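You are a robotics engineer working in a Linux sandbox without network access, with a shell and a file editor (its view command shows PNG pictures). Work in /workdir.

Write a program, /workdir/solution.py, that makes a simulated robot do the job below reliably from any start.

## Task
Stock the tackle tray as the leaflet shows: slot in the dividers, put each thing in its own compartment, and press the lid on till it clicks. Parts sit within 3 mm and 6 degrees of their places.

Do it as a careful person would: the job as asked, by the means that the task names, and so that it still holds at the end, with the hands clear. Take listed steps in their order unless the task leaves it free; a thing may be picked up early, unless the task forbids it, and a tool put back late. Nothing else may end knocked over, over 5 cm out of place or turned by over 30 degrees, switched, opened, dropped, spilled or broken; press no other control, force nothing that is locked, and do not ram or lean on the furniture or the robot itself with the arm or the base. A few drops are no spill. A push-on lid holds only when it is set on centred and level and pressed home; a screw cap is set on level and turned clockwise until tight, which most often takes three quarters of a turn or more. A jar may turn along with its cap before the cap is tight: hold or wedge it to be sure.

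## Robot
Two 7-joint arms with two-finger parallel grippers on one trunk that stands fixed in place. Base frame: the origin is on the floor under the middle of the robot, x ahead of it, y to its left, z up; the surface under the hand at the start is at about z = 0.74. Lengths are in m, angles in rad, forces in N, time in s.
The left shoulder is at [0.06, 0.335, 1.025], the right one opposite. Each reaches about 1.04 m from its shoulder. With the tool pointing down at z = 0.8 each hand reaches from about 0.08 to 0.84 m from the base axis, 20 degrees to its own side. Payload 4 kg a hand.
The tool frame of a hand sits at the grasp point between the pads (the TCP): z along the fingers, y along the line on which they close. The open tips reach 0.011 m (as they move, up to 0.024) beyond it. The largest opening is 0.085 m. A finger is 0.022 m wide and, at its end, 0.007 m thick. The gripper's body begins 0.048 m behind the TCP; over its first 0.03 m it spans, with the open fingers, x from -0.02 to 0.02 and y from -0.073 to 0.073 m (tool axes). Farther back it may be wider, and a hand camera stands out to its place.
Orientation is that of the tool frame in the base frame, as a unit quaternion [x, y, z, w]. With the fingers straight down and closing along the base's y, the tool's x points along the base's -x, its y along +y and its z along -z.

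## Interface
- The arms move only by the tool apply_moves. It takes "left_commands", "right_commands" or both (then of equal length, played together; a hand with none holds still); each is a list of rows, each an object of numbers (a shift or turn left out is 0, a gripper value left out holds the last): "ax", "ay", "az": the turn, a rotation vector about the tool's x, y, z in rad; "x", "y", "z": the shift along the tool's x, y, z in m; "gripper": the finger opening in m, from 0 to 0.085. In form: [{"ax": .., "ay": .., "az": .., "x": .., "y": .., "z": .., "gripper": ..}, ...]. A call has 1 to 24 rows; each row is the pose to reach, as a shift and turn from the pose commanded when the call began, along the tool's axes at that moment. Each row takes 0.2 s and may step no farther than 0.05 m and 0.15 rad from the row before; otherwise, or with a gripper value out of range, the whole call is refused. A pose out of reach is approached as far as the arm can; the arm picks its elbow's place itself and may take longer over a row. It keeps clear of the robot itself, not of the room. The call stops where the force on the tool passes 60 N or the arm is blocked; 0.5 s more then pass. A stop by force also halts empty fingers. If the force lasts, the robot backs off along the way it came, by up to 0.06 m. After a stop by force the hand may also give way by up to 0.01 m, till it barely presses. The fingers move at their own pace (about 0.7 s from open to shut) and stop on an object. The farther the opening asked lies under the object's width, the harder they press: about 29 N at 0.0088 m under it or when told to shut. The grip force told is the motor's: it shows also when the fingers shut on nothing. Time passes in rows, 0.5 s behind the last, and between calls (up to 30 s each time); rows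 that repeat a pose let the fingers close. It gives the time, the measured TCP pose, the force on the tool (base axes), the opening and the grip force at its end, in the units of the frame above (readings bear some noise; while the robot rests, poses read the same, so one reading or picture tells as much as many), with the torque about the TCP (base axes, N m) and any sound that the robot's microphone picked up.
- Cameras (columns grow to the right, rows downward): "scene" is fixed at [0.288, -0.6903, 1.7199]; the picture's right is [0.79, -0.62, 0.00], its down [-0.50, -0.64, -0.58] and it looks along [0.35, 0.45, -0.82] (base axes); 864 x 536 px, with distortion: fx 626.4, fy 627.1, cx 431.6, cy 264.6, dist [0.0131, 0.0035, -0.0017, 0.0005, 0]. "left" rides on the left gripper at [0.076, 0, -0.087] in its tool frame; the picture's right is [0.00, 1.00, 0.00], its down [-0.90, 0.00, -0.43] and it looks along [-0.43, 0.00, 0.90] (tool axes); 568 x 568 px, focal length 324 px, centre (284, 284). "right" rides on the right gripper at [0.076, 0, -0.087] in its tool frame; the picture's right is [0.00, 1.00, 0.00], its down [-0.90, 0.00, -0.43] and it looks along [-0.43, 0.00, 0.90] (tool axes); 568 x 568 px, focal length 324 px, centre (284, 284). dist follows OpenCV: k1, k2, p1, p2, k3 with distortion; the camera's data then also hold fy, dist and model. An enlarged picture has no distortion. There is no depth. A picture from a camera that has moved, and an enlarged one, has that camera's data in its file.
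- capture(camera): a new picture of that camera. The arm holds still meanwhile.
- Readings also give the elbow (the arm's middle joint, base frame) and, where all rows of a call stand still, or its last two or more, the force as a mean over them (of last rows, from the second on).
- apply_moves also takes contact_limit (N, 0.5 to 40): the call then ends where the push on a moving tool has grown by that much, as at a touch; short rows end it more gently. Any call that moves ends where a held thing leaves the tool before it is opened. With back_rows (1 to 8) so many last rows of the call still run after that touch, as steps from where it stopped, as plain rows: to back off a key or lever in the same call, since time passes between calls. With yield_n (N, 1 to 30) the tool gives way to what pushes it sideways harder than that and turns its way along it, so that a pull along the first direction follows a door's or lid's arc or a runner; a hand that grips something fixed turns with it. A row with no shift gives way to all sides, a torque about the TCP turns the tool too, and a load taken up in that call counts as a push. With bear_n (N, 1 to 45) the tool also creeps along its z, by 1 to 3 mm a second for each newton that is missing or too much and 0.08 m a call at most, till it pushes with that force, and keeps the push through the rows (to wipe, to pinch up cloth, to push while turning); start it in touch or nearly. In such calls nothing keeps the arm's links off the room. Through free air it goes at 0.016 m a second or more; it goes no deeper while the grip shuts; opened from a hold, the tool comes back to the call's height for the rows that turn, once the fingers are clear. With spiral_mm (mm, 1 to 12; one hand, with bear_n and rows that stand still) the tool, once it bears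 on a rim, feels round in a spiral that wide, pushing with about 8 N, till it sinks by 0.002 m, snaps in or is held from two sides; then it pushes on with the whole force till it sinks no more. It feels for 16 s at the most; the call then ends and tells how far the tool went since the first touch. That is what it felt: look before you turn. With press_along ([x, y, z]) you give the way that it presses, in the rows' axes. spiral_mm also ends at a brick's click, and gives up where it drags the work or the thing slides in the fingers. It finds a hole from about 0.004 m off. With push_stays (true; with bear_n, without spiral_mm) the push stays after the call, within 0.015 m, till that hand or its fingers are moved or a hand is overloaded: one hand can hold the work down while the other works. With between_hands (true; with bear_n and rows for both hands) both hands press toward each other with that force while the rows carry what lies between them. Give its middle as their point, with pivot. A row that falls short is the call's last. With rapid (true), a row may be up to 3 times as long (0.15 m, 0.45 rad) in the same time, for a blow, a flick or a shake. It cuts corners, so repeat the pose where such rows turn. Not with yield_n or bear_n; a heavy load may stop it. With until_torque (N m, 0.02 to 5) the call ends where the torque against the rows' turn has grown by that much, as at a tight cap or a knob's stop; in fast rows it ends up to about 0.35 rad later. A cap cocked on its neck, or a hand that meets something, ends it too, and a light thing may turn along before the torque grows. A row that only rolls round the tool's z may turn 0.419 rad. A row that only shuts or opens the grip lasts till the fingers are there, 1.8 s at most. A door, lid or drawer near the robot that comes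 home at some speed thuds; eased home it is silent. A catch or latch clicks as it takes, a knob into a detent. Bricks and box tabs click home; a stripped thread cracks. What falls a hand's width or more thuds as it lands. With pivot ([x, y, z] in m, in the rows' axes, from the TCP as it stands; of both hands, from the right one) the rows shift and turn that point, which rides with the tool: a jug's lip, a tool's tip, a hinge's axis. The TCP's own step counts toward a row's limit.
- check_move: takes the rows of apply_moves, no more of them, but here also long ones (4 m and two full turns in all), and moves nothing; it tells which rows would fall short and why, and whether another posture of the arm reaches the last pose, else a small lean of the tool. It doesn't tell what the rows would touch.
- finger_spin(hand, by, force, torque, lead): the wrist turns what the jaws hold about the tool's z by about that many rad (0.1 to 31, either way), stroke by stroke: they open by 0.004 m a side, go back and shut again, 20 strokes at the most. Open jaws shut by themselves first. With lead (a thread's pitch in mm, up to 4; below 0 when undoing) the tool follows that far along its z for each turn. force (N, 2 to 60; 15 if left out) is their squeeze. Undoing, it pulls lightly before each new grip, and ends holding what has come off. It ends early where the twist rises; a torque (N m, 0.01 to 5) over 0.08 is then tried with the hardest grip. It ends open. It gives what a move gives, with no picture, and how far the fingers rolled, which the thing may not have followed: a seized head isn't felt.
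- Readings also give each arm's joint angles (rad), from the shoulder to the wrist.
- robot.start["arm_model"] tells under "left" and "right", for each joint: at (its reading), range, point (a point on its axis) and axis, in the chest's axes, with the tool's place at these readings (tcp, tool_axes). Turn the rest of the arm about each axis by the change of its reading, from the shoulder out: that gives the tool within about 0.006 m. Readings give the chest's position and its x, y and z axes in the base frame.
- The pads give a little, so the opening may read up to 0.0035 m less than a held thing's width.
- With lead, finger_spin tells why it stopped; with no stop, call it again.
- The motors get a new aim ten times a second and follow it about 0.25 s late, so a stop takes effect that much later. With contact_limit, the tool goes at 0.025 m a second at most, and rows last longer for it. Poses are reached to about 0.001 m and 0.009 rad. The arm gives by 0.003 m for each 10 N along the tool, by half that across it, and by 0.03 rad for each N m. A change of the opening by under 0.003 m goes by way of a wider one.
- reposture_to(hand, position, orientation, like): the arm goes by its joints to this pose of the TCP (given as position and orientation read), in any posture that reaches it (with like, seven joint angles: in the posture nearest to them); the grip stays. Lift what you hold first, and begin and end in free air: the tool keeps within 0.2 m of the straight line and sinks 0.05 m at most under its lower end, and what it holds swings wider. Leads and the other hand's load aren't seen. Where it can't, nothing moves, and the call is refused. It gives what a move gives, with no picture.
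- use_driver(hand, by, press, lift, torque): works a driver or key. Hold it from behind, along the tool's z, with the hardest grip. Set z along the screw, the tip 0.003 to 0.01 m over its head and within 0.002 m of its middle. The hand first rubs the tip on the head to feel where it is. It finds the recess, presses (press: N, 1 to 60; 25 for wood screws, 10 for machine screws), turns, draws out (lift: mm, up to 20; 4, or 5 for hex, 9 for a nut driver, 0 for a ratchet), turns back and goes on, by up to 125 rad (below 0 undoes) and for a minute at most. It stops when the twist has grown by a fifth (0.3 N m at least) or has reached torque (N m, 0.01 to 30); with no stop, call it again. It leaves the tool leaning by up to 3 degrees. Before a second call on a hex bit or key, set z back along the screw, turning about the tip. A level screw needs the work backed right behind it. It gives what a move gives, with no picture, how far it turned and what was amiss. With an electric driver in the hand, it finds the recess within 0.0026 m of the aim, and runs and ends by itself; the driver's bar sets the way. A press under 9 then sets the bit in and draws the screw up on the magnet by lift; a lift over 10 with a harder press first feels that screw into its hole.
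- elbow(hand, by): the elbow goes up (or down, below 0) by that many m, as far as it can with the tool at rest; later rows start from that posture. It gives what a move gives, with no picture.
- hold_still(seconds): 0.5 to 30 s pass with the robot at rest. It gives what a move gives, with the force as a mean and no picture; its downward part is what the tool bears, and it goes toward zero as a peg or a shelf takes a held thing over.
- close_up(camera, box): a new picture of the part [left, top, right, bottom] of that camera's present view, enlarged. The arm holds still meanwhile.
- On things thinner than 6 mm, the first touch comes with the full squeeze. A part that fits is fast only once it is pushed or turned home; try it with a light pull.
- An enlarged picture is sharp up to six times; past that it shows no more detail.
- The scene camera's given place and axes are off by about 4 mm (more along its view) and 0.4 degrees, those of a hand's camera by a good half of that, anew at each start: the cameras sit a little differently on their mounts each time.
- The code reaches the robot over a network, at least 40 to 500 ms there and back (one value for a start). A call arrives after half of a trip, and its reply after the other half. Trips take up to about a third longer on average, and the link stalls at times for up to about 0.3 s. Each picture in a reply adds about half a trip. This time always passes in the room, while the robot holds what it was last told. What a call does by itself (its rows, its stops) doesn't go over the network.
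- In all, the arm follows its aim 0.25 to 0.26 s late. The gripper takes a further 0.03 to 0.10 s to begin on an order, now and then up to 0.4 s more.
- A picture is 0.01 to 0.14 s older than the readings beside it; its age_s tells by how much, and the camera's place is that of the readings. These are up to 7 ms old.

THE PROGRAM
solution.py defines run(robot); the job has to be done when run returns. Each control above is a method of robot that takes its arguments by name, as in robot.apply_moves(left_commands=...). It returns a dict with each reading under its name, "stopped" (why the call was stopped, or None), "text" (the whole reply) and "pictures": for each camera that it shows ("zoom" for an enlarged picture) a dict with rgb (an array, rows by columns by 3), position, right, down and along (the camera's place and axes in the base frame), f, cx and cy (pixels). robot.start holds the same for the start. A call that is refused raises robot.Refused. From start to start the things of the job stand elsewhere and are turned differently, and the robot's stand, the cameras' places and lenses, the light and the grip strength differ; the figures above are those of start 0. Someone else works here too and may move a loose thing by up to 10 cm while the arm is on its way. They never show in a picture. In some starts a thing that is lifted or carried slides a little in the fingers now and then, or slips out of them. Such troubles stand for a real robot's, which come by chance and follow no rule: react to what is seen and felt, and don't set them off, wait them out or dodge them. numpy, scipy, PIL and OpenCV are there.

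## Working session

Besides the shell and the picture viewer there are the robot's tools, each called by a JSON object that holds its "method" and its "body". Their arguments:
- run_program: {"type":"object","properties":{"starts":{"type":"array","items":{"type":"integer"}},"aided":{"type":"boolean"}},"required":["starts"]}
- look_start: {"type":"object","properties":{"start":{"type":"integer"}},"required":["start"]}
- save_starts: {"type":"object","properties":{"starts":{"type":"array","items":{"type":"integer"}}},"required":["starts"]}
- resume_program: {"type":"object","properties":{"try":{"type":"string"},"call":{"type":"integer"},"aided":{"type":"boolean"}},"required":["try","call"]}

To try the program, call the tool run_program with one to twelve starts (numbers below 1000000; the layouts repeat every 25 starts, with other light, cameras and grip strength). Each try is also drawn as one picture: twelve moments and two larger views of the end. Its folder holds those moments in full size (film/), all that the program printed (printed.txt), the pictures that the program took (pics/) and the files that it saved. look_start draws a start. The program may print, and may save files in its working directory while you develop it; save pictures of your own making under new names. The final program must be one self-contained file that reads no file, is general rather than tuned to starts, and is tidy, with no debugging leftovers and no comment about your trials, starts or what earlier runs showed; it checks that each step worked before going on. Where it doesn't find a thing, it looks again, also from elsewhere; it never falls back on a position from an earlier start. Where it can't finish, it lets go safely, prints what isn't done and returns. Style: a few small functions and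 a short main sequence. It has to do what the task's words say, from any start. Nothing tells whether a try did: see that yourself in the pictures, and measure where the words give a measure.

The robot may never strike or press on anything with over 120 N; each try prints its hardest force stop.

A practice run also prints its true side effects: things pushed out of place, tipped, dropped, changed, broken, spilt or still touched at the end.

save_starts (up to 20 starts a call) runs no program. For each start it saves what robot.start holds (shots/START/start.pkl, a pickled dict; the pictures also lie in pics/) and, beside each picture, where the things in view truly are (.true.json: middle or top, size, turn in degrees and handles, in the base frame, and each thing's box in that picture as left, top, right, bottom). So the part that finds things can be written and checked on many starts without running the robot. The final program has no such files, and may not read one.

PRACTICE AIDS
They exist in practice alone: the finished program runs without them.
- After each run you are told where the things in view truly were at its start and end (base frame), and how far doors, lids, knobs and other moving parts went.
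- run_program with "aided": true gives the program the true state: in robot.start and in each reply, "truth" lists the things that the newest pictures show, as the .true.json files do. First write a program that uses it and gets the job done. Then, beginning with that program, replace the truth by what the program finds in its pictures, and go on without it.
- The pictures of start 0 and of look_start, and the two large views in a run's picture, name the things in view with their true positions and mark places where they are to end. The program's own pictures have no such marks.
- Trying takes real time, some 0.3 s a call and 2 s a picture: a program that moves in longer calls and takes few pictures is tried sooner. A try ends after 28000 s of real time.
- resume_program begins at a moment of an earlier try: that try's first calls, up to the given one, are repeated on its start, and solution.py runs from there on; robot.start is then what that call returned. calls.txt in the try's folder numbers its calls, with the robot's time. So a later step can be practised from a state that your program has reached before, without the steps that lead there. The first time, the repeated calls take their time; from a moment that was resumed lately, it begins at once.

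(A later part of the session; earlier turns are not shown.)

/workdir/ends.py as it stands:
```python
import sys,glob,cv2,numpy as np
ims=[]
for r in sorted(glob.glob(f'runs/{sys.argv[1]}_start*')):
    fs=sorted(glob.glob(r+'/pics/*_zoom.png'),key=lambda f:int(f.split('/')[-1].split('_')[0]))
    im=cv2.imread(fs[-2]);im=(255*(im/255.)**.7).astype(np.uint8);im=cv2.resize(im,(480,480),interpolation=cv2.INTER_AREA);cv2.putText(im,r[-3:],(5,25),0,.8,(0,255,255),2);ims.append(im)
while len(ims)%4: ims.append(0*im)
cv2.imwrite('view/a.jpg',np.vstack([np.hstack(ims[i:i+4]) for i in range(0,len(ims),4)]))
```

{"method": "run_program", "body": {"starts": [291,292,293,294,295,296,297,298,299,300,301,302], "aided": false}}

```text
start 291: the program ran to its end; ended at 1447 s after 751 calls; force stops 0; side effects: none; picture: runs/050_start291/film.png
truly, at the start (base frame, m): divider middle [0.52, -0.154, 0.767], turned 0.0 degrees; divider middle [0.52, -0.19, 0.767], turned 0.0 degrees; divider middle [0.52, -0.226, 0.767], turned 0.0 degrees; divider middle [0.52, -0.262, 0.767], turned 0.0 degrees; divider middle [0.52, -0.298, 0.767], turned 0.0 degrees; divider middle [0.52, -0.334, 0.767], turned 0.0 degrees; divider middle [0.52, -0.37, 0.767], turned 0.0 degrees; divider middle [0.52, -0.406, 0.767], turned 0.0 degrees; blue minnow lure middle [0.67, 0.09, 0.758], turned 94.0 degrees; pink minnow lure middle [0.732, -0.091, 0.758], turned -30.0 degrees; red crankbait middle [0.496, -0.06, 0.759], turned -160.0 degrees; yellow crankbait middle [0.561, 0.168, 0.749], turned -158.0 degrees; green crankbait middle [0.829, 0.0, 0.749], turned -117.0 degrees; round bobber middle [0.737, 0.137, 0.756], turned -163.0 degrees; round bobber middle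 [0.48, 0.143, 0.754], turned 22.0 degrees; bell sinker middle [0.604, 0.115, 0.762], turned -179.0 degrees
truly, at the end (base frame, m): divider middle [0.626, -0.186, 0.771], turned -1.0 degrees; divider middle [0.626, -0.231, 0.771], turned -1.0 degrees; divider middle [0.687, -0.232, 0.771], turned -1.0 degrees; divider middle [0.626, -0.276, 0.771], turned -1.0 degrees; divider middle [0.747, -0.277, 0.771], turned -1.0 degrees; divider middle [0.626, -0.321, 0.771], turned -1.0 degrees; divider middle [0.686, -0.322, 0.771], turned -1.0 degrees; divider middle [0.625, -0.366, 0.771], turned 0.0 degrees; blue minnow lure middle [0.748, -0.206, 0.762], turned -92.0 degrees; pink minnow lure middle [0.747, -0.343, 0.762], turned -91.0 degrees; red crankbait middle [0.686, -0.185, 0.763], turned -91.0 degrees; yellow crankbait middle [0.686, -0.276, 0.763], turned -90.0 degrees; green crankbait middle [0.685, -0.365, 0.763], turned -90.0 degrees; round bobber middle [0.628, -0.208, 0.77], turned -178.0 degrees; round bobber middle [0.627, -0.164, 0.77], turned -152.0 degrees; bell sinker middle [0.626, -0.298, 0.766], turned 96.0 degrees
Trouble: what was held slipped out.
Trouble: what was held slipped out.
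The tray is stocked and its lid has clicked on.

start 292: the program ran to its end; ended at 1451 s after 729 calls; force stops 0; side effects: none; picture: runs/050_start292/film.png
truly, at the start (base frame, m): divider middle [0.47, -0.104, 0.767], turned 0.0 degrees; divider middle [0.47, -0.14, 0.767], turned 0.0 degrees; divider middle [0.47, -0.176, 0.767], turned 0.0 degrees; divider middle [0.47, -0.212, 0.767], turned 0.0 degrees; divider middle [0.47, -0.248, 0.767], turned 0.0 degrees; divider middle [0.47, -0.284, 0.767], turned 0.0 degrees; divider middle [0.47, -0.32, 0.767], turned 0.0 degrees; divider middle [0.47, -0.356, 0.767], turned 0.0 degrees; blue minnow lure middle [0.773, 0.052, 0.755], turned 147.0 degrees; pink minnow lure middle [0.665, 0.067, 0.758], turned 105.0 degrees; red crankbait middle [0.597, 0.191, 0.749], turned -172.0 degrees; yellow crankbait middle [0.499, -0.037, 0.759], turned -111.0 degrees; green crankbait middle [0.541, 0.057, 0.759], turned -78.0 degrees; round bobber middle [0.447, 0.192, 0.756], turned 107.0 degrees; round bobber middle [0.739, -0.06, 0.766], turned -75.0 degrees; bell sinker middle [0.658, -0.05, 0.762], turned -130.0 degrees
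truly, at the end (base frame, m): divider middle [0.571, -0.139, 0.771], turned 1.0 degrees; divider middle [0.572, -0.184, 0.771], turned 1.0 degrees; divider middle [0.633, -0.182, 0.771], turned 1.0 degrees; divider middle [0.574, -0.229, 0.771], turned 1.0 degrees; divider middle [0.695, -0.226, 0.771], turned 1.0 degrees; divider middle [0.575, -0.274, 0.771], turned 1.0 degrees; divider middle [0.635, -0.272, 0.771], turned 2.0 degrees; divider middle [0.576, -0.318, 0.771], turned 1.0 degrees; blue minnow lure middle [0.694, -0.157, 0.762], turned -89.0 degrees; pink minnow lure middle [0.697, -0.291, 0.762], turned -90.0 degrees; red crankbait middle [0.634, -0.137, 0.763], turned -90.0 degrees; yellow crankbait middle [0.635, -0.225, 0.763], turned -88.0 degrees; green crankbait middle [0.636, -0.317, 0.763], turned -88.0 degrees; round bobber middle [0.571, -0.162, 0.77], turned -71.0 degrees; round bobber middle [0.57, -0.117, 0.77], turned -178.0 degrees; bell sinker middle [0.572, -0.207, 0.766], turned 82.0 degrees
Trouble: the first sinker has moved.
The tray is stocked and its lid has clicked on.

start 293: the program ran to its end; ended at 1867 s after 838 calls; force stops 0; side effects: none; picture: runs/050_start293/film.png
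truly, at the start (base frame, m): divider middle [0.52, -0.104, 0.767], turned 0.0 degrees; divider middle [0.52, -0.14, 0.767], turned 0.0 degrees; divider middle [0.52, -0.176, 0.767], turned 0.0 degrees; divider middle [0.52, -0.212, 0.767], turned 0.0 degrees; divider middle [0.52, -0.248, 0.767], turned 0.0 degrees; divider middle [0.52, -0.284, 0.767], turned 0.0 degrees; divider middle [0.52, -0.32, 0.767], turned 0.0 degrees; divider middle [0.52, -0.356, 0.767], turned 0.0 degrees; blue minnow lure middle [0.77, 0.048, 0.758], turned -90.0 degrees; pink minnow lure middle [0.533, 0.136, 0.758], turned -73.0 degrees; red crankbait middle [0.497, -0.062, 0.759], turned 29.0 degrees; yellow crankbait middle [0.652, 0.101, 0.759], turned 80.0 degrees; green crankbait middle [0.683, 0.185, 0.754], turned 77.0 degrees; round bobber middle [0.502, 0.025, 0.766], turned 20.0 degrees; round bobber middle [0.601, 0.19, 0.756], turned 137.0 degrees; bell sinker middle [0.839, 0.059, 0.752], turned -164.0 degrees
truly, at the end (base frame, m): divider middle [0.624, -0.141, 0.771], turned 1.0 degrees; divider middle [0.626, -0.186, 0.771], turned 1.0 degrees; divider middle [0.686, -0.185, 0.771], turned 1.0 degrees; divider middle [0.626, -0.231, 0.771], turned 1.0 degrees; divider middle [0.748, -0.229, 0.771], turned 1.0 degrees; divider middle [0.627, -0.275, 0.771], turned 1.0 degrees; divider middle [0.688, -0.275, 0.771], turned 1.0 degrees; divider middle [0.628, -0.321, 0.771], turned 1.0 degrees; blue minnow lure middle [0.746, -0.159, 0.762], turned -90.0 degrees; pink minnow lure middle [0.749, -0.294, 0.762], turned -90.0 degrees; red crankbait middle [0.685, -0.139, 0.763], turned -88.0 degrees; yellow crankbait middle [0.686, -0.229, 0.763], turned -89.0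 degrees; green crankbait middle [0.689, -0.319, 0.763], turned -88.0 degrees; round bobber middle [0.626, -0.116, 0.77], turned -155.0 degrees; round bobber middle [0.625, -0.164, 0.77], turned -43.0 degrees; bell sinker middle [0.625, -0.21, 0.766], turned 75.0 degrees
Trouble: the tray is not where it was.
Not done: the exact placing of the first bobber.

start 294: the program ran to its end; ended at 1459 s after 707 calls; force stops 0; side effects: none; picture: runs/050_start294/film.png
truly, at the start (base frame, m): divider middle [0.52, -0.054, 0.767], turned 0.0 degrees; divider middle [0.52, -0.09, 0.767], turned 0.0 degrees; divider middle [0.52, -0.126, 0.767], turned 0.0 degrees; divider middle [0.52, -0.162, 0.767], turned 0.0 degrees; divider middle [0.52, -0.198, 0.767], turned 0.0 degrees; divider middle [0.52, -0.234, 0.767], turned 0.0 degrees; divider middle [0.52, -0.27, 0.767], turned 0.0 degrees; divider middle [0.52, -0.306, 0.767], turned 0.0 degrees; blue minnow lure middle [0.697, 0.015, 0.758], turned 31.0 degrees; pink minnow lure middle [0.848, 0.157, 0.748], turned -60.0 degrees; red crankbait middle [0.584, 0.075, 0.759], turned -6.0 degrees; yellow crankbait middle [0.556, 0.252, 0.749], turned 102.0 degrees; green crankbait middle [0.672, 0.257, 0.749], turned -23.0 degrees; round bobber middle [0.783, 0.049, 0.766], turned 169.0 degrees; round bobber middle [0.78, 0.209, 0.766], turned 28.0 degrees; bell sinker middle [0.432, 0.12, 0.749], turned 120.0 degrees
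truly, at the end (base frame, m): divider middle [0.632, -0.084, 0.771], turned -1.0 degrees; divider middle [0.631, -0.13, 0.771], turned -1.0 degrees; divider middle [0.692, -0.131, 0.771], turned -1.0 degrees; divider middle [0.63, -0.175, 0.771], turned -1.0 degrees; divider middle [0.751, -0.176, 0.771], turned -1.0 degrees; divider middle [0.629, -0.219, 0.771], turned -1.0 degrees; divider middle [0.69, -0.22, 0.771], turned -1.0 degrees; divider middle [0.629, -0.264, 0.771], turned -1.0 degrees; blue minnow lure middle [0.751, -0.107, 0.762], turned -91.0 degrees; pink minnow lure middle [0.75, -0.242, 0.762], turned -91.0 degrees; red crankbait middle [0.692, -0.084, 0.763], turned -90.0 degrees; yellow crankbait middle [0.69, -0.174, 0.763], turned -91.0 degrees; green crankbait middle [0.69, -0.264, 0.763], turned -91.0 degrees; round bobber middle [0.631, -0.108, 0.77], turned 95.0 degrees; round bobber middle [0.631, -0.063, 0.77], turned -92.0 degrees; bell sinker middle [0.63, -0.154, 0.766], turned 116.0 degrees
The tray is stocked and its lid has clicked on.

start 295: the program ran to its end; ended at 1393 s after 698 calls; force stops 0; side effects: none; picture: runs/050_start295/film.png
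truly, at the start (base frame, m): divider middle [0.52, 0.046, 0.767], turned 0.0 degrees; divider middle [0.52, 0.01, 0.767], turned 0.0 degrees; divider middle [0.52, -0.026, 0.767], turned 0.0 degrees; divider middle [0.52, -0.062, 0.767], turned 0.0 degrees; divider middle [0.52, -0.098, 0.767], turned 0.0 degrees; divider middle [0.52, -0.134, 0.767], turned 0.0 degrees; divider middle [0.52, -0.17, 0.767], turned 0.0 degrees; divider middle [0.52, -0.206, 0.767], turned 0.0 degrees; blue minnow lure middle [0.446, 0.147, 0.748], turned -93.0 degrees; pink minnow lure middle [0.817, 0.198, 0.756], turned 157.0 degrees; red crankbait middle [0.586, 0.11, 0.759], turned -149.0 degrees; yellow crankbait middle [0.463, -0.05, 0.759], turned 84.0 degrees; green crankbait middle [0.669, 0.291, 0.759], turned 98.0 degrees; round bobber middle [0.513, 0.133, 0.766], turned -87.0 degrees; round bobber middle [0.621, 0.183, 0.766], turned -11.0 degrees; bell sinker middle [0.577, 0.213, 0.762], turned 28.0 degrees
truly, at the end (base frame, m): divider middle [0.621, 0.01, 0.771], turned 0.0 degrees; divider middle [0.621, -0.035, 0.771], turned 0.0 degrees; divider middle [0.682, -0.035, 0.771], turned 0.0 degrees; divider middle [0.621, -0.08, 0.771], turned 0.0 degrees; divider middle [0.743, -0.08, 0.771], turned 0.0 degrees; divider middle [0.621, -0.125, 0.771], turned 0.0 degrees; divider middle [0.682, -0.125, 0.771], turned 0.0 degrees; divider middle [0.621, -0.169, 0.771], turned 0.0 degrees; blue minnow lure middle [0.742, -0.01, 0.762], turned -90.0 degrees; pink minnow lure middle [0.742, -0.146, 0.762], turned -90.0 degrees; red crankbait middle [0.682, 0.01, 0.763], turned -90.0 degrees; yellow crankbait middle [0.682, -0.078, 0.763], turned -91.0 degrees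; green crankbait middle [0.682, -0.168, 0.763], turned -89.0 degrees; round bobber middle [0.621, 0.032, 0.77], turned 93.0 degrees; round bobber middle [0.622, -0.013, 0.77], turned 33.0 degrees; bell sinker middle [0.622, -0.058, 0.766], turned -153.0 degrees
The tray is stocked and its lid has clicked on.

start 296: the program ran to its end; ended at 1542 s after 841 calls; force stops 0; side effects: none; picture: runs/050_start296/film.png
truly, at the start (base frame, m): divider middle [0.47, -0.004, 0.767], turned 0.0 degrees; divider middle [0.47, -0.04, 0.767], turned 0.0 degrees; divider middle [0.47, -0.076, 0.767], turned 0.0 degrees; divider middle [0.47, -0.112, 0.767], turned 0.0 degrees; divider middle [0.47, -0.148, 0.767], turned 0.0 degrees; divider middle [0.47, -0.184, 0.767], turned 0.0 degrees; divider middle [0.47, -0.22, 0.767], turned 0.0 degrees; divider middle [0.47, -0.256, 0.767], turned 0.0 degrees; blue minnow lure middle [0.763, 0.207, 0.757], turned 167.0 degrees; pink minnow lure middle [0.555, 0.089, 0.758], turned 80.0 degrees; red crankbait middle [0.508, 0.253, 0.759], turned 61.0 degrees; yellow crankbait middle [0.631, 0.047, 0.759], turned -165.0 degrees; green crankbait middle [0.672, 0.118, 0.759], turned -48.0 degrees; round bobber middle [0.629, 0.193, 0.766], turned -141.0 degrees; round bobber middle [0.477, 0.048, 0.766], turned 59.0 degrees; bell sinker middle [0.721, 0.256, 0.762], turned -107.0 degrees
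truly, at the end (base frame, m): divider middle [0.566, -0.038, 0.771], turned -1.0 degrees; divider middle [0.566, -0.083, 0.771], turned -1.0 degrees; divider middle [0.627, -0.084, 0.771], turned -1.0 degrees; divider middle [0.566, -0.128, 0.771], turned 0.0 degrees; divider middle [0.687, -0.129, 0.771], turned -1.0 degrees; divider middle [0.566, -0.173, 0.771], turned 0.0 degrees; divider middle [0.626, -0.173, 0.771], turned -1.0 degrees; divider middle [0.565, -0.218, 0.771], turned -1.0 degrees; blue minnow lure middle [0.688, -0.06, 0.762], turned -91.0 degrees; pink minnow lure middle [0.688, -0.194, 0.762], turned -92.0 degrees; red crankbait middle [0.627, -0.038, 0.763], turned -90.0 degrees; yellow crankbait middle [0.626, -0.128, 0.763], turned -92.0 degrees; green crankbait middle [0.626, -0.218, 0.763], turned -87.0 degrees; round bobber middle [0.567, -0.015, 0.77], turned -127.0 degrees; round bobber middle [0.566, -0.061, 0.77], turned -76.0 degrees; bell sinker middle [0.565, -0.152, 0.766], turned 34.0 degrees
Trouble: what was held slipped out.
Trouble: what was held slipped out.
Trouble: the split shot pot has moved.
The tray is stocked and its lid has clicked on.

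start 297: the program ran to its end; ended at 1644 s after 802 calls; force stops 0; side effects: none; picture: runs/050_start297/film.png
truly, at the start (base frame, m): divider middle [0.47, -0.104, 0.767], turned 0.0 degrees; divider middle [0.47, -0.14, 0.767], turned 0.0 degrees; divider middle [0.47, -0.176, 0.767], turned 0.0 degrees; divider middle [0.47, -0.212, 0.767], turned 0.0 degrees; divider middle [0.47, -0.248, 0.767], turned 0.0 degrees; divider middle [0.47, -0.284, 0.767], turned 0.0 degrees; divider middle [0.47, -0.32, 0.767], turned 0.0 degrees; divider middle [0.47, -0.356, 0.767], turned 0.0 degrees; blue minnow lure middle [0.793, 0.013, 0.751], turned -158.0 degrees; pink minnow lure middle [0.635, -0.026, 0.758], turned 135.0 degrees; red crankbait middle [0.715, 0.159, 0.759], turned -81.0 degrees; yellow crankbait middle [0.597, 0.138, 0.759], turned 121.0 degrees; green crankbait middle [0.52, 0.118, 0.759], turned -17.0 degrees; round bobber middle [0.662, 0.1, 0.766], turned -36.0 degrees; round bobber middle [0.418, -0.051, 0.766], turned 83.0 degrees; bell sinker middle [0.785, 0.099, 0.752], turned -27.0 degrees
truly, at the end (base frame, m): divider middle [0.573, -0.138, 0.771], turned -1.0 degrees; divider middle [0.573, -0.183, 0.771], turned -1.0 degrees; divider middle [0.633, -0.183, 0.771], turned -1.0 degrees; divider middle [0.573, -0.228, 0.771], turned -1.0 degrees; divider middle [0.694, -0.229, 0.771], turned -1.0 degrees; divider middle [0.572, -0.272, 0.771], turned -1.0 degrees; divider middle [0.633, -0.273, 0.771], turned 0.0 degrees; divider middle [0.571, -0.317, 0.771], turned 0.0 degrees; blue minnow lure middle [0.696, -0.16, 0.762], turned -90.0 degrees; pink minnow lure middle [0.694, -0.294, 0.762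], turned -91.0 degrees; red crankbait middle [0.635, -0.137, 0.763], turned -89.0 degrees; yellow crankbait middle [0.633, -0.226, 0.763], turned -90.0 degrees; green crankbait middle [0.632, -0.316, 0.763], turned -90.0 degrees; round bobber middle [0.574, -0.159, 0.77], turned 25.0 degrees; round bobber middle [0.573, -0.115, 0.77], turned -36.0 degrees; bell sinker middle [0.574, -0.206, 0.766], turned -101.0 degrees
Trouble: the second sinker has moved.
The tray is stocked and its lid has clicked on.

start 298: the program ran to its end; ended at 1655 s after 830 calls; force stops 0; side effects: none; picture: runs/050_start298/film.png
truly, at the start (base frame, m): divider middle [0.47, 0.046, 0.767], turned 0.0 degrees; divider middle [0.47, 0.01, 0.767], turned 0.0 degrees; divider middle [0.47, -0.026, 0.767], turned 0.0 degrees; divider middle [0.47, -0.062, 0.767], turned 0.0 degrees; divider middle [0.47, -0.098, 0.767], turned 0.0 degrees; divider middle [0.47, -0.134, 0.767], turned 0.0 degrees; divider middle [0.47, -0.17, 0.767], turned 0.0 degrees; divider middle [0.47, -0.206, 0.767], turned 0.0 degrees; blue minnow lure middle [0.52, 0.264, 0.758], turned -176.0 degrees; pink minnow lure middle [0.698, 0.152, 0.758], turned 2.0 degrees; red crankbait middle [0.524, 0.365, 0.749], turned 156.0 degrees; yellow crankbait middle [0.553, 0.133, 0.759], turned -24.0 degrees; green crankbait middle [0.783, 0.263, 0.75], turned 14.0 degrees; round bobber middle [0.672, 0.318, 0.766], turned 110.0 degrees; round bobber middle [0.563, 0.186, 0.766], turned -2.0 degrees; bell sinker middle [0.388, 0.005, 0.749], turned 30.0 degrees
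truly, at the end (base frame, m): divider middle [0.571, 0.015, 0.771], turned -1.0 degrees; divider middle [0.571, -0.03, 0.771], turned -1.0 degrees; divider middle [0.631, -0.03, 0.771], turned 0.0 degrees; divider middle [0.571, -0.075, 0.771], turned 0.0 degrees; divider middle [0.692, -0.076, 0.771], turned 0.0 degrees; divider middle [0.57, -0.12, 0.771], turned 0.0 degrees; divider middle [0.631, -0.12, 0.771], turned 0.0 degrees; divider middle [0.57, -0.164, 0.771], turned 0.0 degrees; blue minnow lure middle [0.693, -0.006, 0.762], turned -90.0 degrees; pink minnow lure middle [0.692, -0.142, 0.762], turned -91.0 degrees; red crankbait middle [0.632, 0.015, 0.763], turned -89.0 degrees; yellow crankbait middle [0.632, -0.075, 0.763], turned -89.0 degrees; green crankbait middle [0.63, -0.163, 0.763], turned -89.0 degrees; round bobber middle [0.572, -0.007, 0.77], turned -100.0 degrees; round bobber middle [0.572, 0.036, 0.77], turned 59.0 degrees; bell sinker middle [0.571, -0.097, 0.766], turned -67.0 degrees
Trouble: the swivel pot has moved.
Trouble: the fingers met something.
The tray is stocked and its lid has clicked on.

start 299: the program ran to its end; ended at 1360 s after 676 calls; force stops 0; side effects: none; picture: runs/050_start299/film.png
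truly, at the start (base frame, m): divider middle [0.47, -0.104, 0.767], turned 0.0 degrees; divider middle [0.47, -0.14, 0.767], turned 0.0 degrees; divider middle [0.47, -0.176, 0.767], turned 0.0 degrees; divider middle [0.47, -0.212, 0.767], turned 0.0 degrees; divider middle [0.47, -0.248, 0.767], turned 0.0 degrees; divider middle [0.47, -0.284, 0.767], turned 0.0 degrees; divider middle [0.47, -0.32, 0.767], turned 0.0 degrees; divider middle [0.47, -0.356, 0.767], turned 0.0 degrees; blue minnow lure middle [0.72, 0.048, 0.758], turned -90.0 degrees; pink minnow lure middle [0.665, 0.048, 0.758], turned -90.0 degrees; red crankbait middle [0.79, 0.099, 0.749], turned 118.0 degrees; yellow crankbait middle [0.6, 0.023, 0.759], turned -17.0 degrees; green crankbait middle [0.681, 0.193, 0.749], turned 151.0 degrees; round bobber middle [0.558, 0.186, 0.756], turned -112.0 degrees; round bobber middle [0.439, 0.153, 0.766], turned 108.0 degrees; bell sinker middle [0.621, 0.091, 0.762], turned -35.0 degrees
truly, at the end (base frame, m): divider middle [0.574, -0.137, 0.771], turned 1.0 degrees; divider middle [0.575, -0.182, 0.771], turned 1.0 degrees; divider middle [0.636, -0.181, 0.771], turned 1.0 degrees; divider middle [0.576, -0.227, 0.771], turned 1.0 degrees; divider middle [0.697, -0.225, 0.771], turned 1.0 degrees; divider middle [0.577, -0.272, 0.771], turned 1.0 degrees; divider middle [0.637, -0.271, 0.771], turned 1.0 degrees; divider middle [0.577, -0.317, 0.771], turned 1.0 degrees; blue minnow lure middle [0.696, -0.155, 0.762], turned -89.0 degrees; pink minnow lure middle [0.699, -0.291, 0.762], turned -90.0 degrees; red crankbait middle [0.635, -0.135, 0.763], turned -89.0 degrees; yellow crankbait middle [0.638, -0.225, 0.763], turned -89.0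 degrees; green crankbait middle [0.637, -0.315, 0.763], turned -88.0 degrees; round bobber middle [0.573, -0.115, 0.77], turned 69.0 degrees; round bobber middle [0.575, -0.159, 0.77], turned -101.0 degrees; bell sinker middle [0.577, -0.249, 0.766], turned -154.0 degrees
The tray is stocked and its lid has clicked on.

start 300: the program ran to its end; ended at 1421 s after 779 calls; force stops 0; side effects: none; picture: runs/050_start300/film.png
truly, at the start (base frame, m): divider middle [0.52, -0.004, 0.767], turned 0.0 degrees; divider middle [0.52, -0.04, 0.767], turned 0.0 degrees; divider middle [0.52, -0.076, 0.767], turned 0.0 degrees; divider middle [0.52, -0.112, 0.767], turned 0.0 degrees; divider middle [0.52, -0.148, 0.767], turned 0.0 degrees; divider middle [0.52, -0.184, 0.767], turned 0.0 degrees; divider middle [0.52, -0.22, 0.767], turned 0.0 degrees; divider middle [0.52, -0.256, 0.767], turned 0.0 degrees; blue minnow lure middle [0.773, 0.104, 0.758], turned 104.0 degrees; pink minnow lure middle [0.587, 0.156, 0.758], turned 27.0 degrees; red crankbait middle [0.594, 0.288, 0.749], turned -25.0 degrees; yellow crankbait middle [0.487, 0.293, 0.749], turned 1.0 degrees; green crankbait middle [0.714, 0.263, 0.759], turned -68.0 degrees; round bobber middle [0.467, 0.144, 0.766], turned 32.0 degrees; round bobber middle [0.622, 0.047, 0.766], turned -171.0 degrees; bell sinker middle [0.545, 0.069, 0.762], turned 113.0 degrees
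truly, at the end (base frame, m): divider middle [0.618, -0.042, 0.771], turned 1.0 degrees; divider middle [0.619, -0.087, 0.771], turned 1.0 degrees; divider middle [0.68, -0.086, 0.771], turned 1.0 degrees; divider middle [0.62, -0.132, 0.771], turned 1.0 degrees; divider middle [0.741, -0.13, 0.771], turned 1.0 degrees; divider middle [0.621, -0.177, 0.771], turned 1.0 degrees; divider middle [0.681, -0.176, 0.771], turned 1.0 degrees; divider middle [0.622, -0.222, 0.771], turned 1.0 degrees; blue minnow lure middle [0.742, -0.059, 0.762], turned -90.0 degrees; pink minnow lure middle [0.744, -0.196, 0.762], turned -90.0 degrees; red crankbait middle [0.68, -0.04, 0.763], turned -90.0 degrees; yellow crankbait middle [0.681, -0.13, 0.763], turned -90.0 degrees; green crankbait middle [0.683, -0.22, 0.763], turned -89.0 degrees; round bobber middle [0.618, -0.064, 0.77], turned -118.0 degrees; round bobber middle [0.619, -0.019, 0.77], turned 55.0 degrees; bell sinker middle [0.621, -0.154, 0.766], turned 135.0 degrees
Trouble: what was held slipped out.
Trouble: what was held slipped out.
The tray is stocked and its lid has clicked on.

start 301: the program ran to its end; ended at 2074 s after 1054 calls; force stops 0; side effects: none; picture: runs/050_start301/film.png
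truly, at the start (base frame, m): divider middle [0.57, -0.054, 0.767], turned 0.0 degrees; divider middle [0.57, -0.09, 0.767], turned 0.0 degrees; divider middle [0.57, -0.126, 0.767], turned 0.0 degrees; divider middle [0.57, -0.162, 0.767], turned 0.0 degrees; divider middle [0.57, -0.198, 0.767], turned 0.0 degrees; divider middle [0.57, -0.234, 0.767], turned 0.0 degrees; divider middle [0.57, -0.27, 0.767], turned 0.0 degrees; divider middle [0.57, -0.306, 0.767], turned 0.0 degrees; blue minnow lure middle [0.852, 0.137, 0.758], turned 94.0 degrees; pink minnow lure middle [0.812, 0.041, 0.758], turned 157.0 degrees; red crankbait middle [0.671, 0.148, 0.759], turned 65.0 degrees; yellow crankbait middle [0.685, 0.035, 0.759], turned 0.0 degrees; green crankbait middle [0.919, 0.092, 0.749], turned 83.0 degrees; round bobber middle [0.564, 0.199, 0.766], turned -153.0 degrees; round bobber middle [0.551, 0.249, 0.756], turned 178.0 degrees; bell sinker middle [0.535, 0.004, 0.762], turned 165.0 degrees
truly, at the end (base frame, m): divider middle [0.664, -0.087, 0.771], turned 1.0 degrees; divider middle [0.665, -0.132, 0.771], turned 1.0 degrees; divider middle [0.726, -0.131, 0.771], turned 1.0 degrees; divider middle [0.666, -0.177, 0.771], turned 1.0 degrees; divider middle [0.787, -0.174, 0.771], turned 1.0 degrees; divider middle [0.668, -0.222, 0.771], turned 1.0 degrees; divider middle [0.728, -0.221, 0.771], turned 1.0 degrees; divider middle [0.668, -0.267, 0.771], turned -179.0 degrees; blue minnow lure middle [0.786, -0.105, 0.762], turned -89.0 degrees; pink minnow lure middle [0.789, -0.241, 0.762], turned -90.0 degrees; red crankbait middle [0.726, -0.084, 0.763], turned -89.0 degrees; yellow crankbait middle [0.728, -0.174, 0.763], turned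 -89.0 degrees; green crankbait middle [0.729, -0.263, 0.763], turned -89.0 degrees; round bobber middle [0.665, -0.11, 0.77], turned 58.0 degrees; round bobber middle [0.664, -0.065, 0.77], turned 14.0 degrees; bell sinker middle [0.667, -0.199, 0.766], turned 92.0 degrees
Trouble: what was held slipped out.
Trouble: what was held slipped out.
Trouble: the fingers took no proper hold.
Trouble: the fingers took no proper hold.
Trouble: what was held slipped out.
Trouble: what was held slipped out.
The tray is stocked and its lid has clicked on.

start 302: the program ran to its end; ended at 2001 s after 1022 calls; force stops 0; side effects: none; picture: runs/050_start302/film.png
truly, at the start (base frame, m): divider middle [0.57, -0.104, 0.767], turned 0.0 degrees; divider middle [0.57, -0.14, 0.767], turned 0.0 degrees; divider middle [0.57, -0.176, 0.767], turned 0.0 degrees; divider middle [0.57, -0.212, 0.767], turned 0.0 degrees; divider middle [0.57, -0.248, 0.767], turned 0.0 degrees; divider middle [0.57, -0.284, 0.767], turned 0.0 degrees; divider middle [0.57, -0.32, 0.767], turned 0.0 degrees; divider middle [0.57, -0.356, 0.767], turned 0.0 degrees; blue minnow lure middle [0.874, 0.081, 0.755], turned -163.0 degrees; pink minnow lure middle [0.813, -0.025, 0.758], turned 8.0 degrees; red crankbait middle [0.619, 0.213, 0.749], turned 61.0 degrees; yellow crankbait middle [0.532, -0.048, 0.759], turned 168.0 degrees; green crankbait middle [0.608, -0.055, 0.759], turned 78.0 degrees; round bobber middle [0.619, 0.051, 0.766], turned 85.0 degrees; round bobber middle [0.81, 0.035, 0.766], turned -64.0 degrees; bell sinker middle [0.913, 0.027, 0.752], turned 52.0 degrees
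truly, at the end (base frame, m): divider middle [0.667, -0.151, 0.771], turned 2.0 degrees; divider middle [0.668, -0.196, 0.771], turned 1.0 degrees; divider middle [0.729, -0.194, 0.771], turned 2.0 degrees; divider middle [0.67, -0.24, 0.771], turned 2.0 degrees; divider middle [0.791, -0.237, 0.771], turned 2.0 degrees; divider middle [0.672, -0.285, 0.771], turned 2.0 degrees; divider middle [0.732, -0.283, 0.771], turned 2.0 degrees; divider middle [0.673, -0.33, 0.771], turned 2.0 degrees; blue minnow lure middle [0.79, -0.167, 0.762], turned -88.0 degrees; pink minnow lure middle [0.793, -0.301, 0.762], turned -90.0 degrees; red crankbait middle [0.729, -0.148, 0.763], turned -87.0 degrees; yellow crankbait middle [0.732, -0.238, 0.763], turned -87.0 degrees; green crankbait middle [0.733, -0.328, 0.763], turned -89.0 degrees; round bobber middle [0.666, -0.129, 0.77], turned 10.0 degrees; round bobber middle [0.668, -0.174, 0.77], turned 176.0 degrees; bell sinker middle [0.67, -0.263, 0.766], turned -156.0 degrees
Trouble: what was held slipped out.
Trouble: what was held slipped out.
The tray is stocked and its lid has clicked on.
```

```bash
cd /workdir && cat > tr50.txt <<'E'
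291 626 -186 626 -231 687 -232 626 -276 747 -277 626 -321 686 -322 625 -366 748 -206 747 -343 686 -185 686 -276 685 -365 628 -208 627 -164 626 -298
292 571 -139 572 -184 633 -182 574 -229 695 -226 575 -274 635 -272 576 -318 694 -157 697 -291 634 -137 635 -225 636 -317 571 -162 570 -117 572 -207
293 624 -141 626 -186 686 -185 626 -231 748 -229 627 -275 688 -275 628 -321 746 -159 749 -294 685 -139 686 -229 689 -319 626 -116 625 -164 625 -210
294 632 -84 631 -130 692 -131 630 -175 751 -176 629 -219 690 -220 629 -264 751 -107 750 -242 692 -84 690 -174 690 -264 631 -108 631 -63 630 -154
295 621 10 621 -35 682 -35 621 -80 743 -80 621 -125 682 -125 621 -169 742 -10 742 -146 682 10 682 -78 682 -168 621 32 622 -13 622 -58
296 566 -38 566 -83 627 -84 566 -128 687 -129 566 -173 626 -173 565 -218 688 -60 688 -194 627 -38 626 -128 626 -218 567 -15 566 -61 565 -152
297 573 -138 573 -183 633 -183 573 -228 694 -229 572 -272 633 -273 571 -317 696 -160 694 -294 635 -137 633 -226 632 -316 574 -159 573 -115 574 -206
298 571 15 571 -30 631 -30 571 -75 692 -76 570 -120 631 -120 570 -164 693 -6 692 -142 632 15 632 -75 630 -163 572 -7 572 36 571 -97
299 574 -137 575 -182 636 -181 576 -227 697 -225 577 -272 637 -271 577 -317 696 -155 699 -291 635 -135 638 -225 637 -315 573 -115 575 -159 577 -249
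300 618 -42 619 -87 680 -86 620 -132 741 -130 621 -177 681 -176 622 -222 742 -59 744 -196 680 -40 681 -130 683 -220 618 -64 619 -19 621 -154
301 664 -87 665 -132 726 -131 666 -177 787 -174 668 -222 728 -221 668 -267 786 -105 789 -241 726 -84 728 -174 729 -263 665 -110 664 -65 667 -199
302 667 -151 668 -196 729 -194 670 -240 791 -237 672 -285 732 -283 673 -330 790 -167 793 -301 729 -148 732 -238 733 -328 666 -129 668 -174 670 -263
E
head -2 tr48.txt; cat tr.py; python tr.py tr50.txt; python ends.py 050
```

```text
279 669 -137 670 -182 730 -181 670 -226 792 -226 671 -271 731 -271 671 -316 793 -158 791 -292 730 -136 730 -224 732 -315 670 -114 670 -158 669 -249
280 622 10 622 -35 683 -35 622 -80 744 -80 622 -125 683 -125 622 -170 743 -12 743 -147 683 10 684 -79 683 -169 622 34 622 -14 622 -103
import numpy as np,sys
np.set_printoptions(suppress=True,precision=1,linewidth=200)
L=60.83;SL=np.array([(-1,2),(-1,1),(0,1),(-1,0),(1,0),(-1,-1),(0,-1),(-1,-2)])*[L,45]
PL=np.array([(L,70.5),(L,-64.5),(0,91),(0,1),(0,-89),(-L,112.5),(-L,67.5),(-L,22.5),(-L,-22.5)])
E=[]
for l in open(sys.argv[1]):
    n,*v=l.split();P=np.array(v,float).reshape(-1,2);a=SL@[1,1j];b=P[:8]@[1,1j]
    r=np.vdot(a-a.mean(),b-b.mean());r/=abs(r);q=(P[8:]@[1,1j]-b.mean())/r+a.mean()
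    d=q[:,None]-PL@[1,1j];d=d[np.arange(len(q)),abs(d).argmin(1)];E.append(d);print(n,' '.join(f'{x.real:5.1f},{x.imag:4.1f}' for x in d),'max',round(abs(d).max(),1))
print('avg',' '.join(f'{x.real:5.1f},{x.imag:4.1f}' for x in np.mean(E,0)))
291   0.1, 0.5   0.1,-1.5  -1.2, 0.6  -0.5,-0.4  -0.9, 0.6   1.8, 0.7   0.5,-0.3   0.4, 0.7 max 1.9
292   0.7,-1.9   0.2,-1.0   2.1,-0.8   0.8, 1.2  -0.7,-0.8  -0.7,-0.6  -0.5,-0.6  -0.9,-0.7 max 2.3
293  -0.6,-0.8  -0.0,-0.8  -0.4,-0.2  -1.0,-0.2   0.3,-0.2   1.9, 2.4  -0.0,-0.6  -0.8,-1.6 max 3.0
294  -1.9,-1.1  -0.6,-1.1  -0.5, 0.4  -0.9, 0.4   0.6, 0.4  -0.2,-1.1  -1.0,-1.1  -0.4,-2.1 max 2.2
295  -0.8,-0.6  -0.7,-1.6   0.0,-1.1   0.1, 0.9   0.2, 0.9  -0.2,-0.6   0.9,-0.6   0.9,-0.6 max 1.7
296   0.2,-1.6   1.1,-0.6  -0.1,-0.5  -0.5,-0.6   0.0,-0.6   0.5, 0.6  -0.2,-0.4  -0.6,-1.5 max 1.7
297   1.3,-1.7   0.6,-0.7   1.0, 0.2  -0.2, 1.2  -0.3, 1.2   1.0, 1.1  -0.4, 0.1   1.5,-0.9 max 2.2
298   0.4,-0.9   0.3,-1.9   0.1,-0.8   0.7,-0.8  -0.7, 1.2   1.1, 0.3   0.8,-1.7   0.7, 0.3 max 1.9
299  -0.2,-0.5   0.5,-1.5  -0.0, 0.0   1.5,-0.0  -1.0,-0.0  -0.9,-0.5   0.4, 0.5   0.9, 0.5 max 1.6
300   1.9, 0.3   1.3,-1.8   1.1,-0.1   0.4,-0.1   0.7,-0.1  -0.6, 0.6   1.3, 0.6   0.7, 0.6 max 2.2
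301  -0.1,-1.3  -0.3,-2.3   1.3, 0.7   1.1, 0.6   0.0, 1.6   0.5,-0.4   0.5,-0.4   0.4, 0.6 max 2.3
302   0.8,-1.0  -0.6,-0.0   1.3,-0.5   1.4,-0.5  -0.6,-0.5  -0.2,-0.9   0.3,-1.0  -0.6, 0.0 max 1.5
avg   0.2,-0.9   0.2,-1.2   0.4,-0.2   0.2, 0.1  -0.2, 0.3   0.3, 0.1   0.2,-0.5   0.2,-0.4
```

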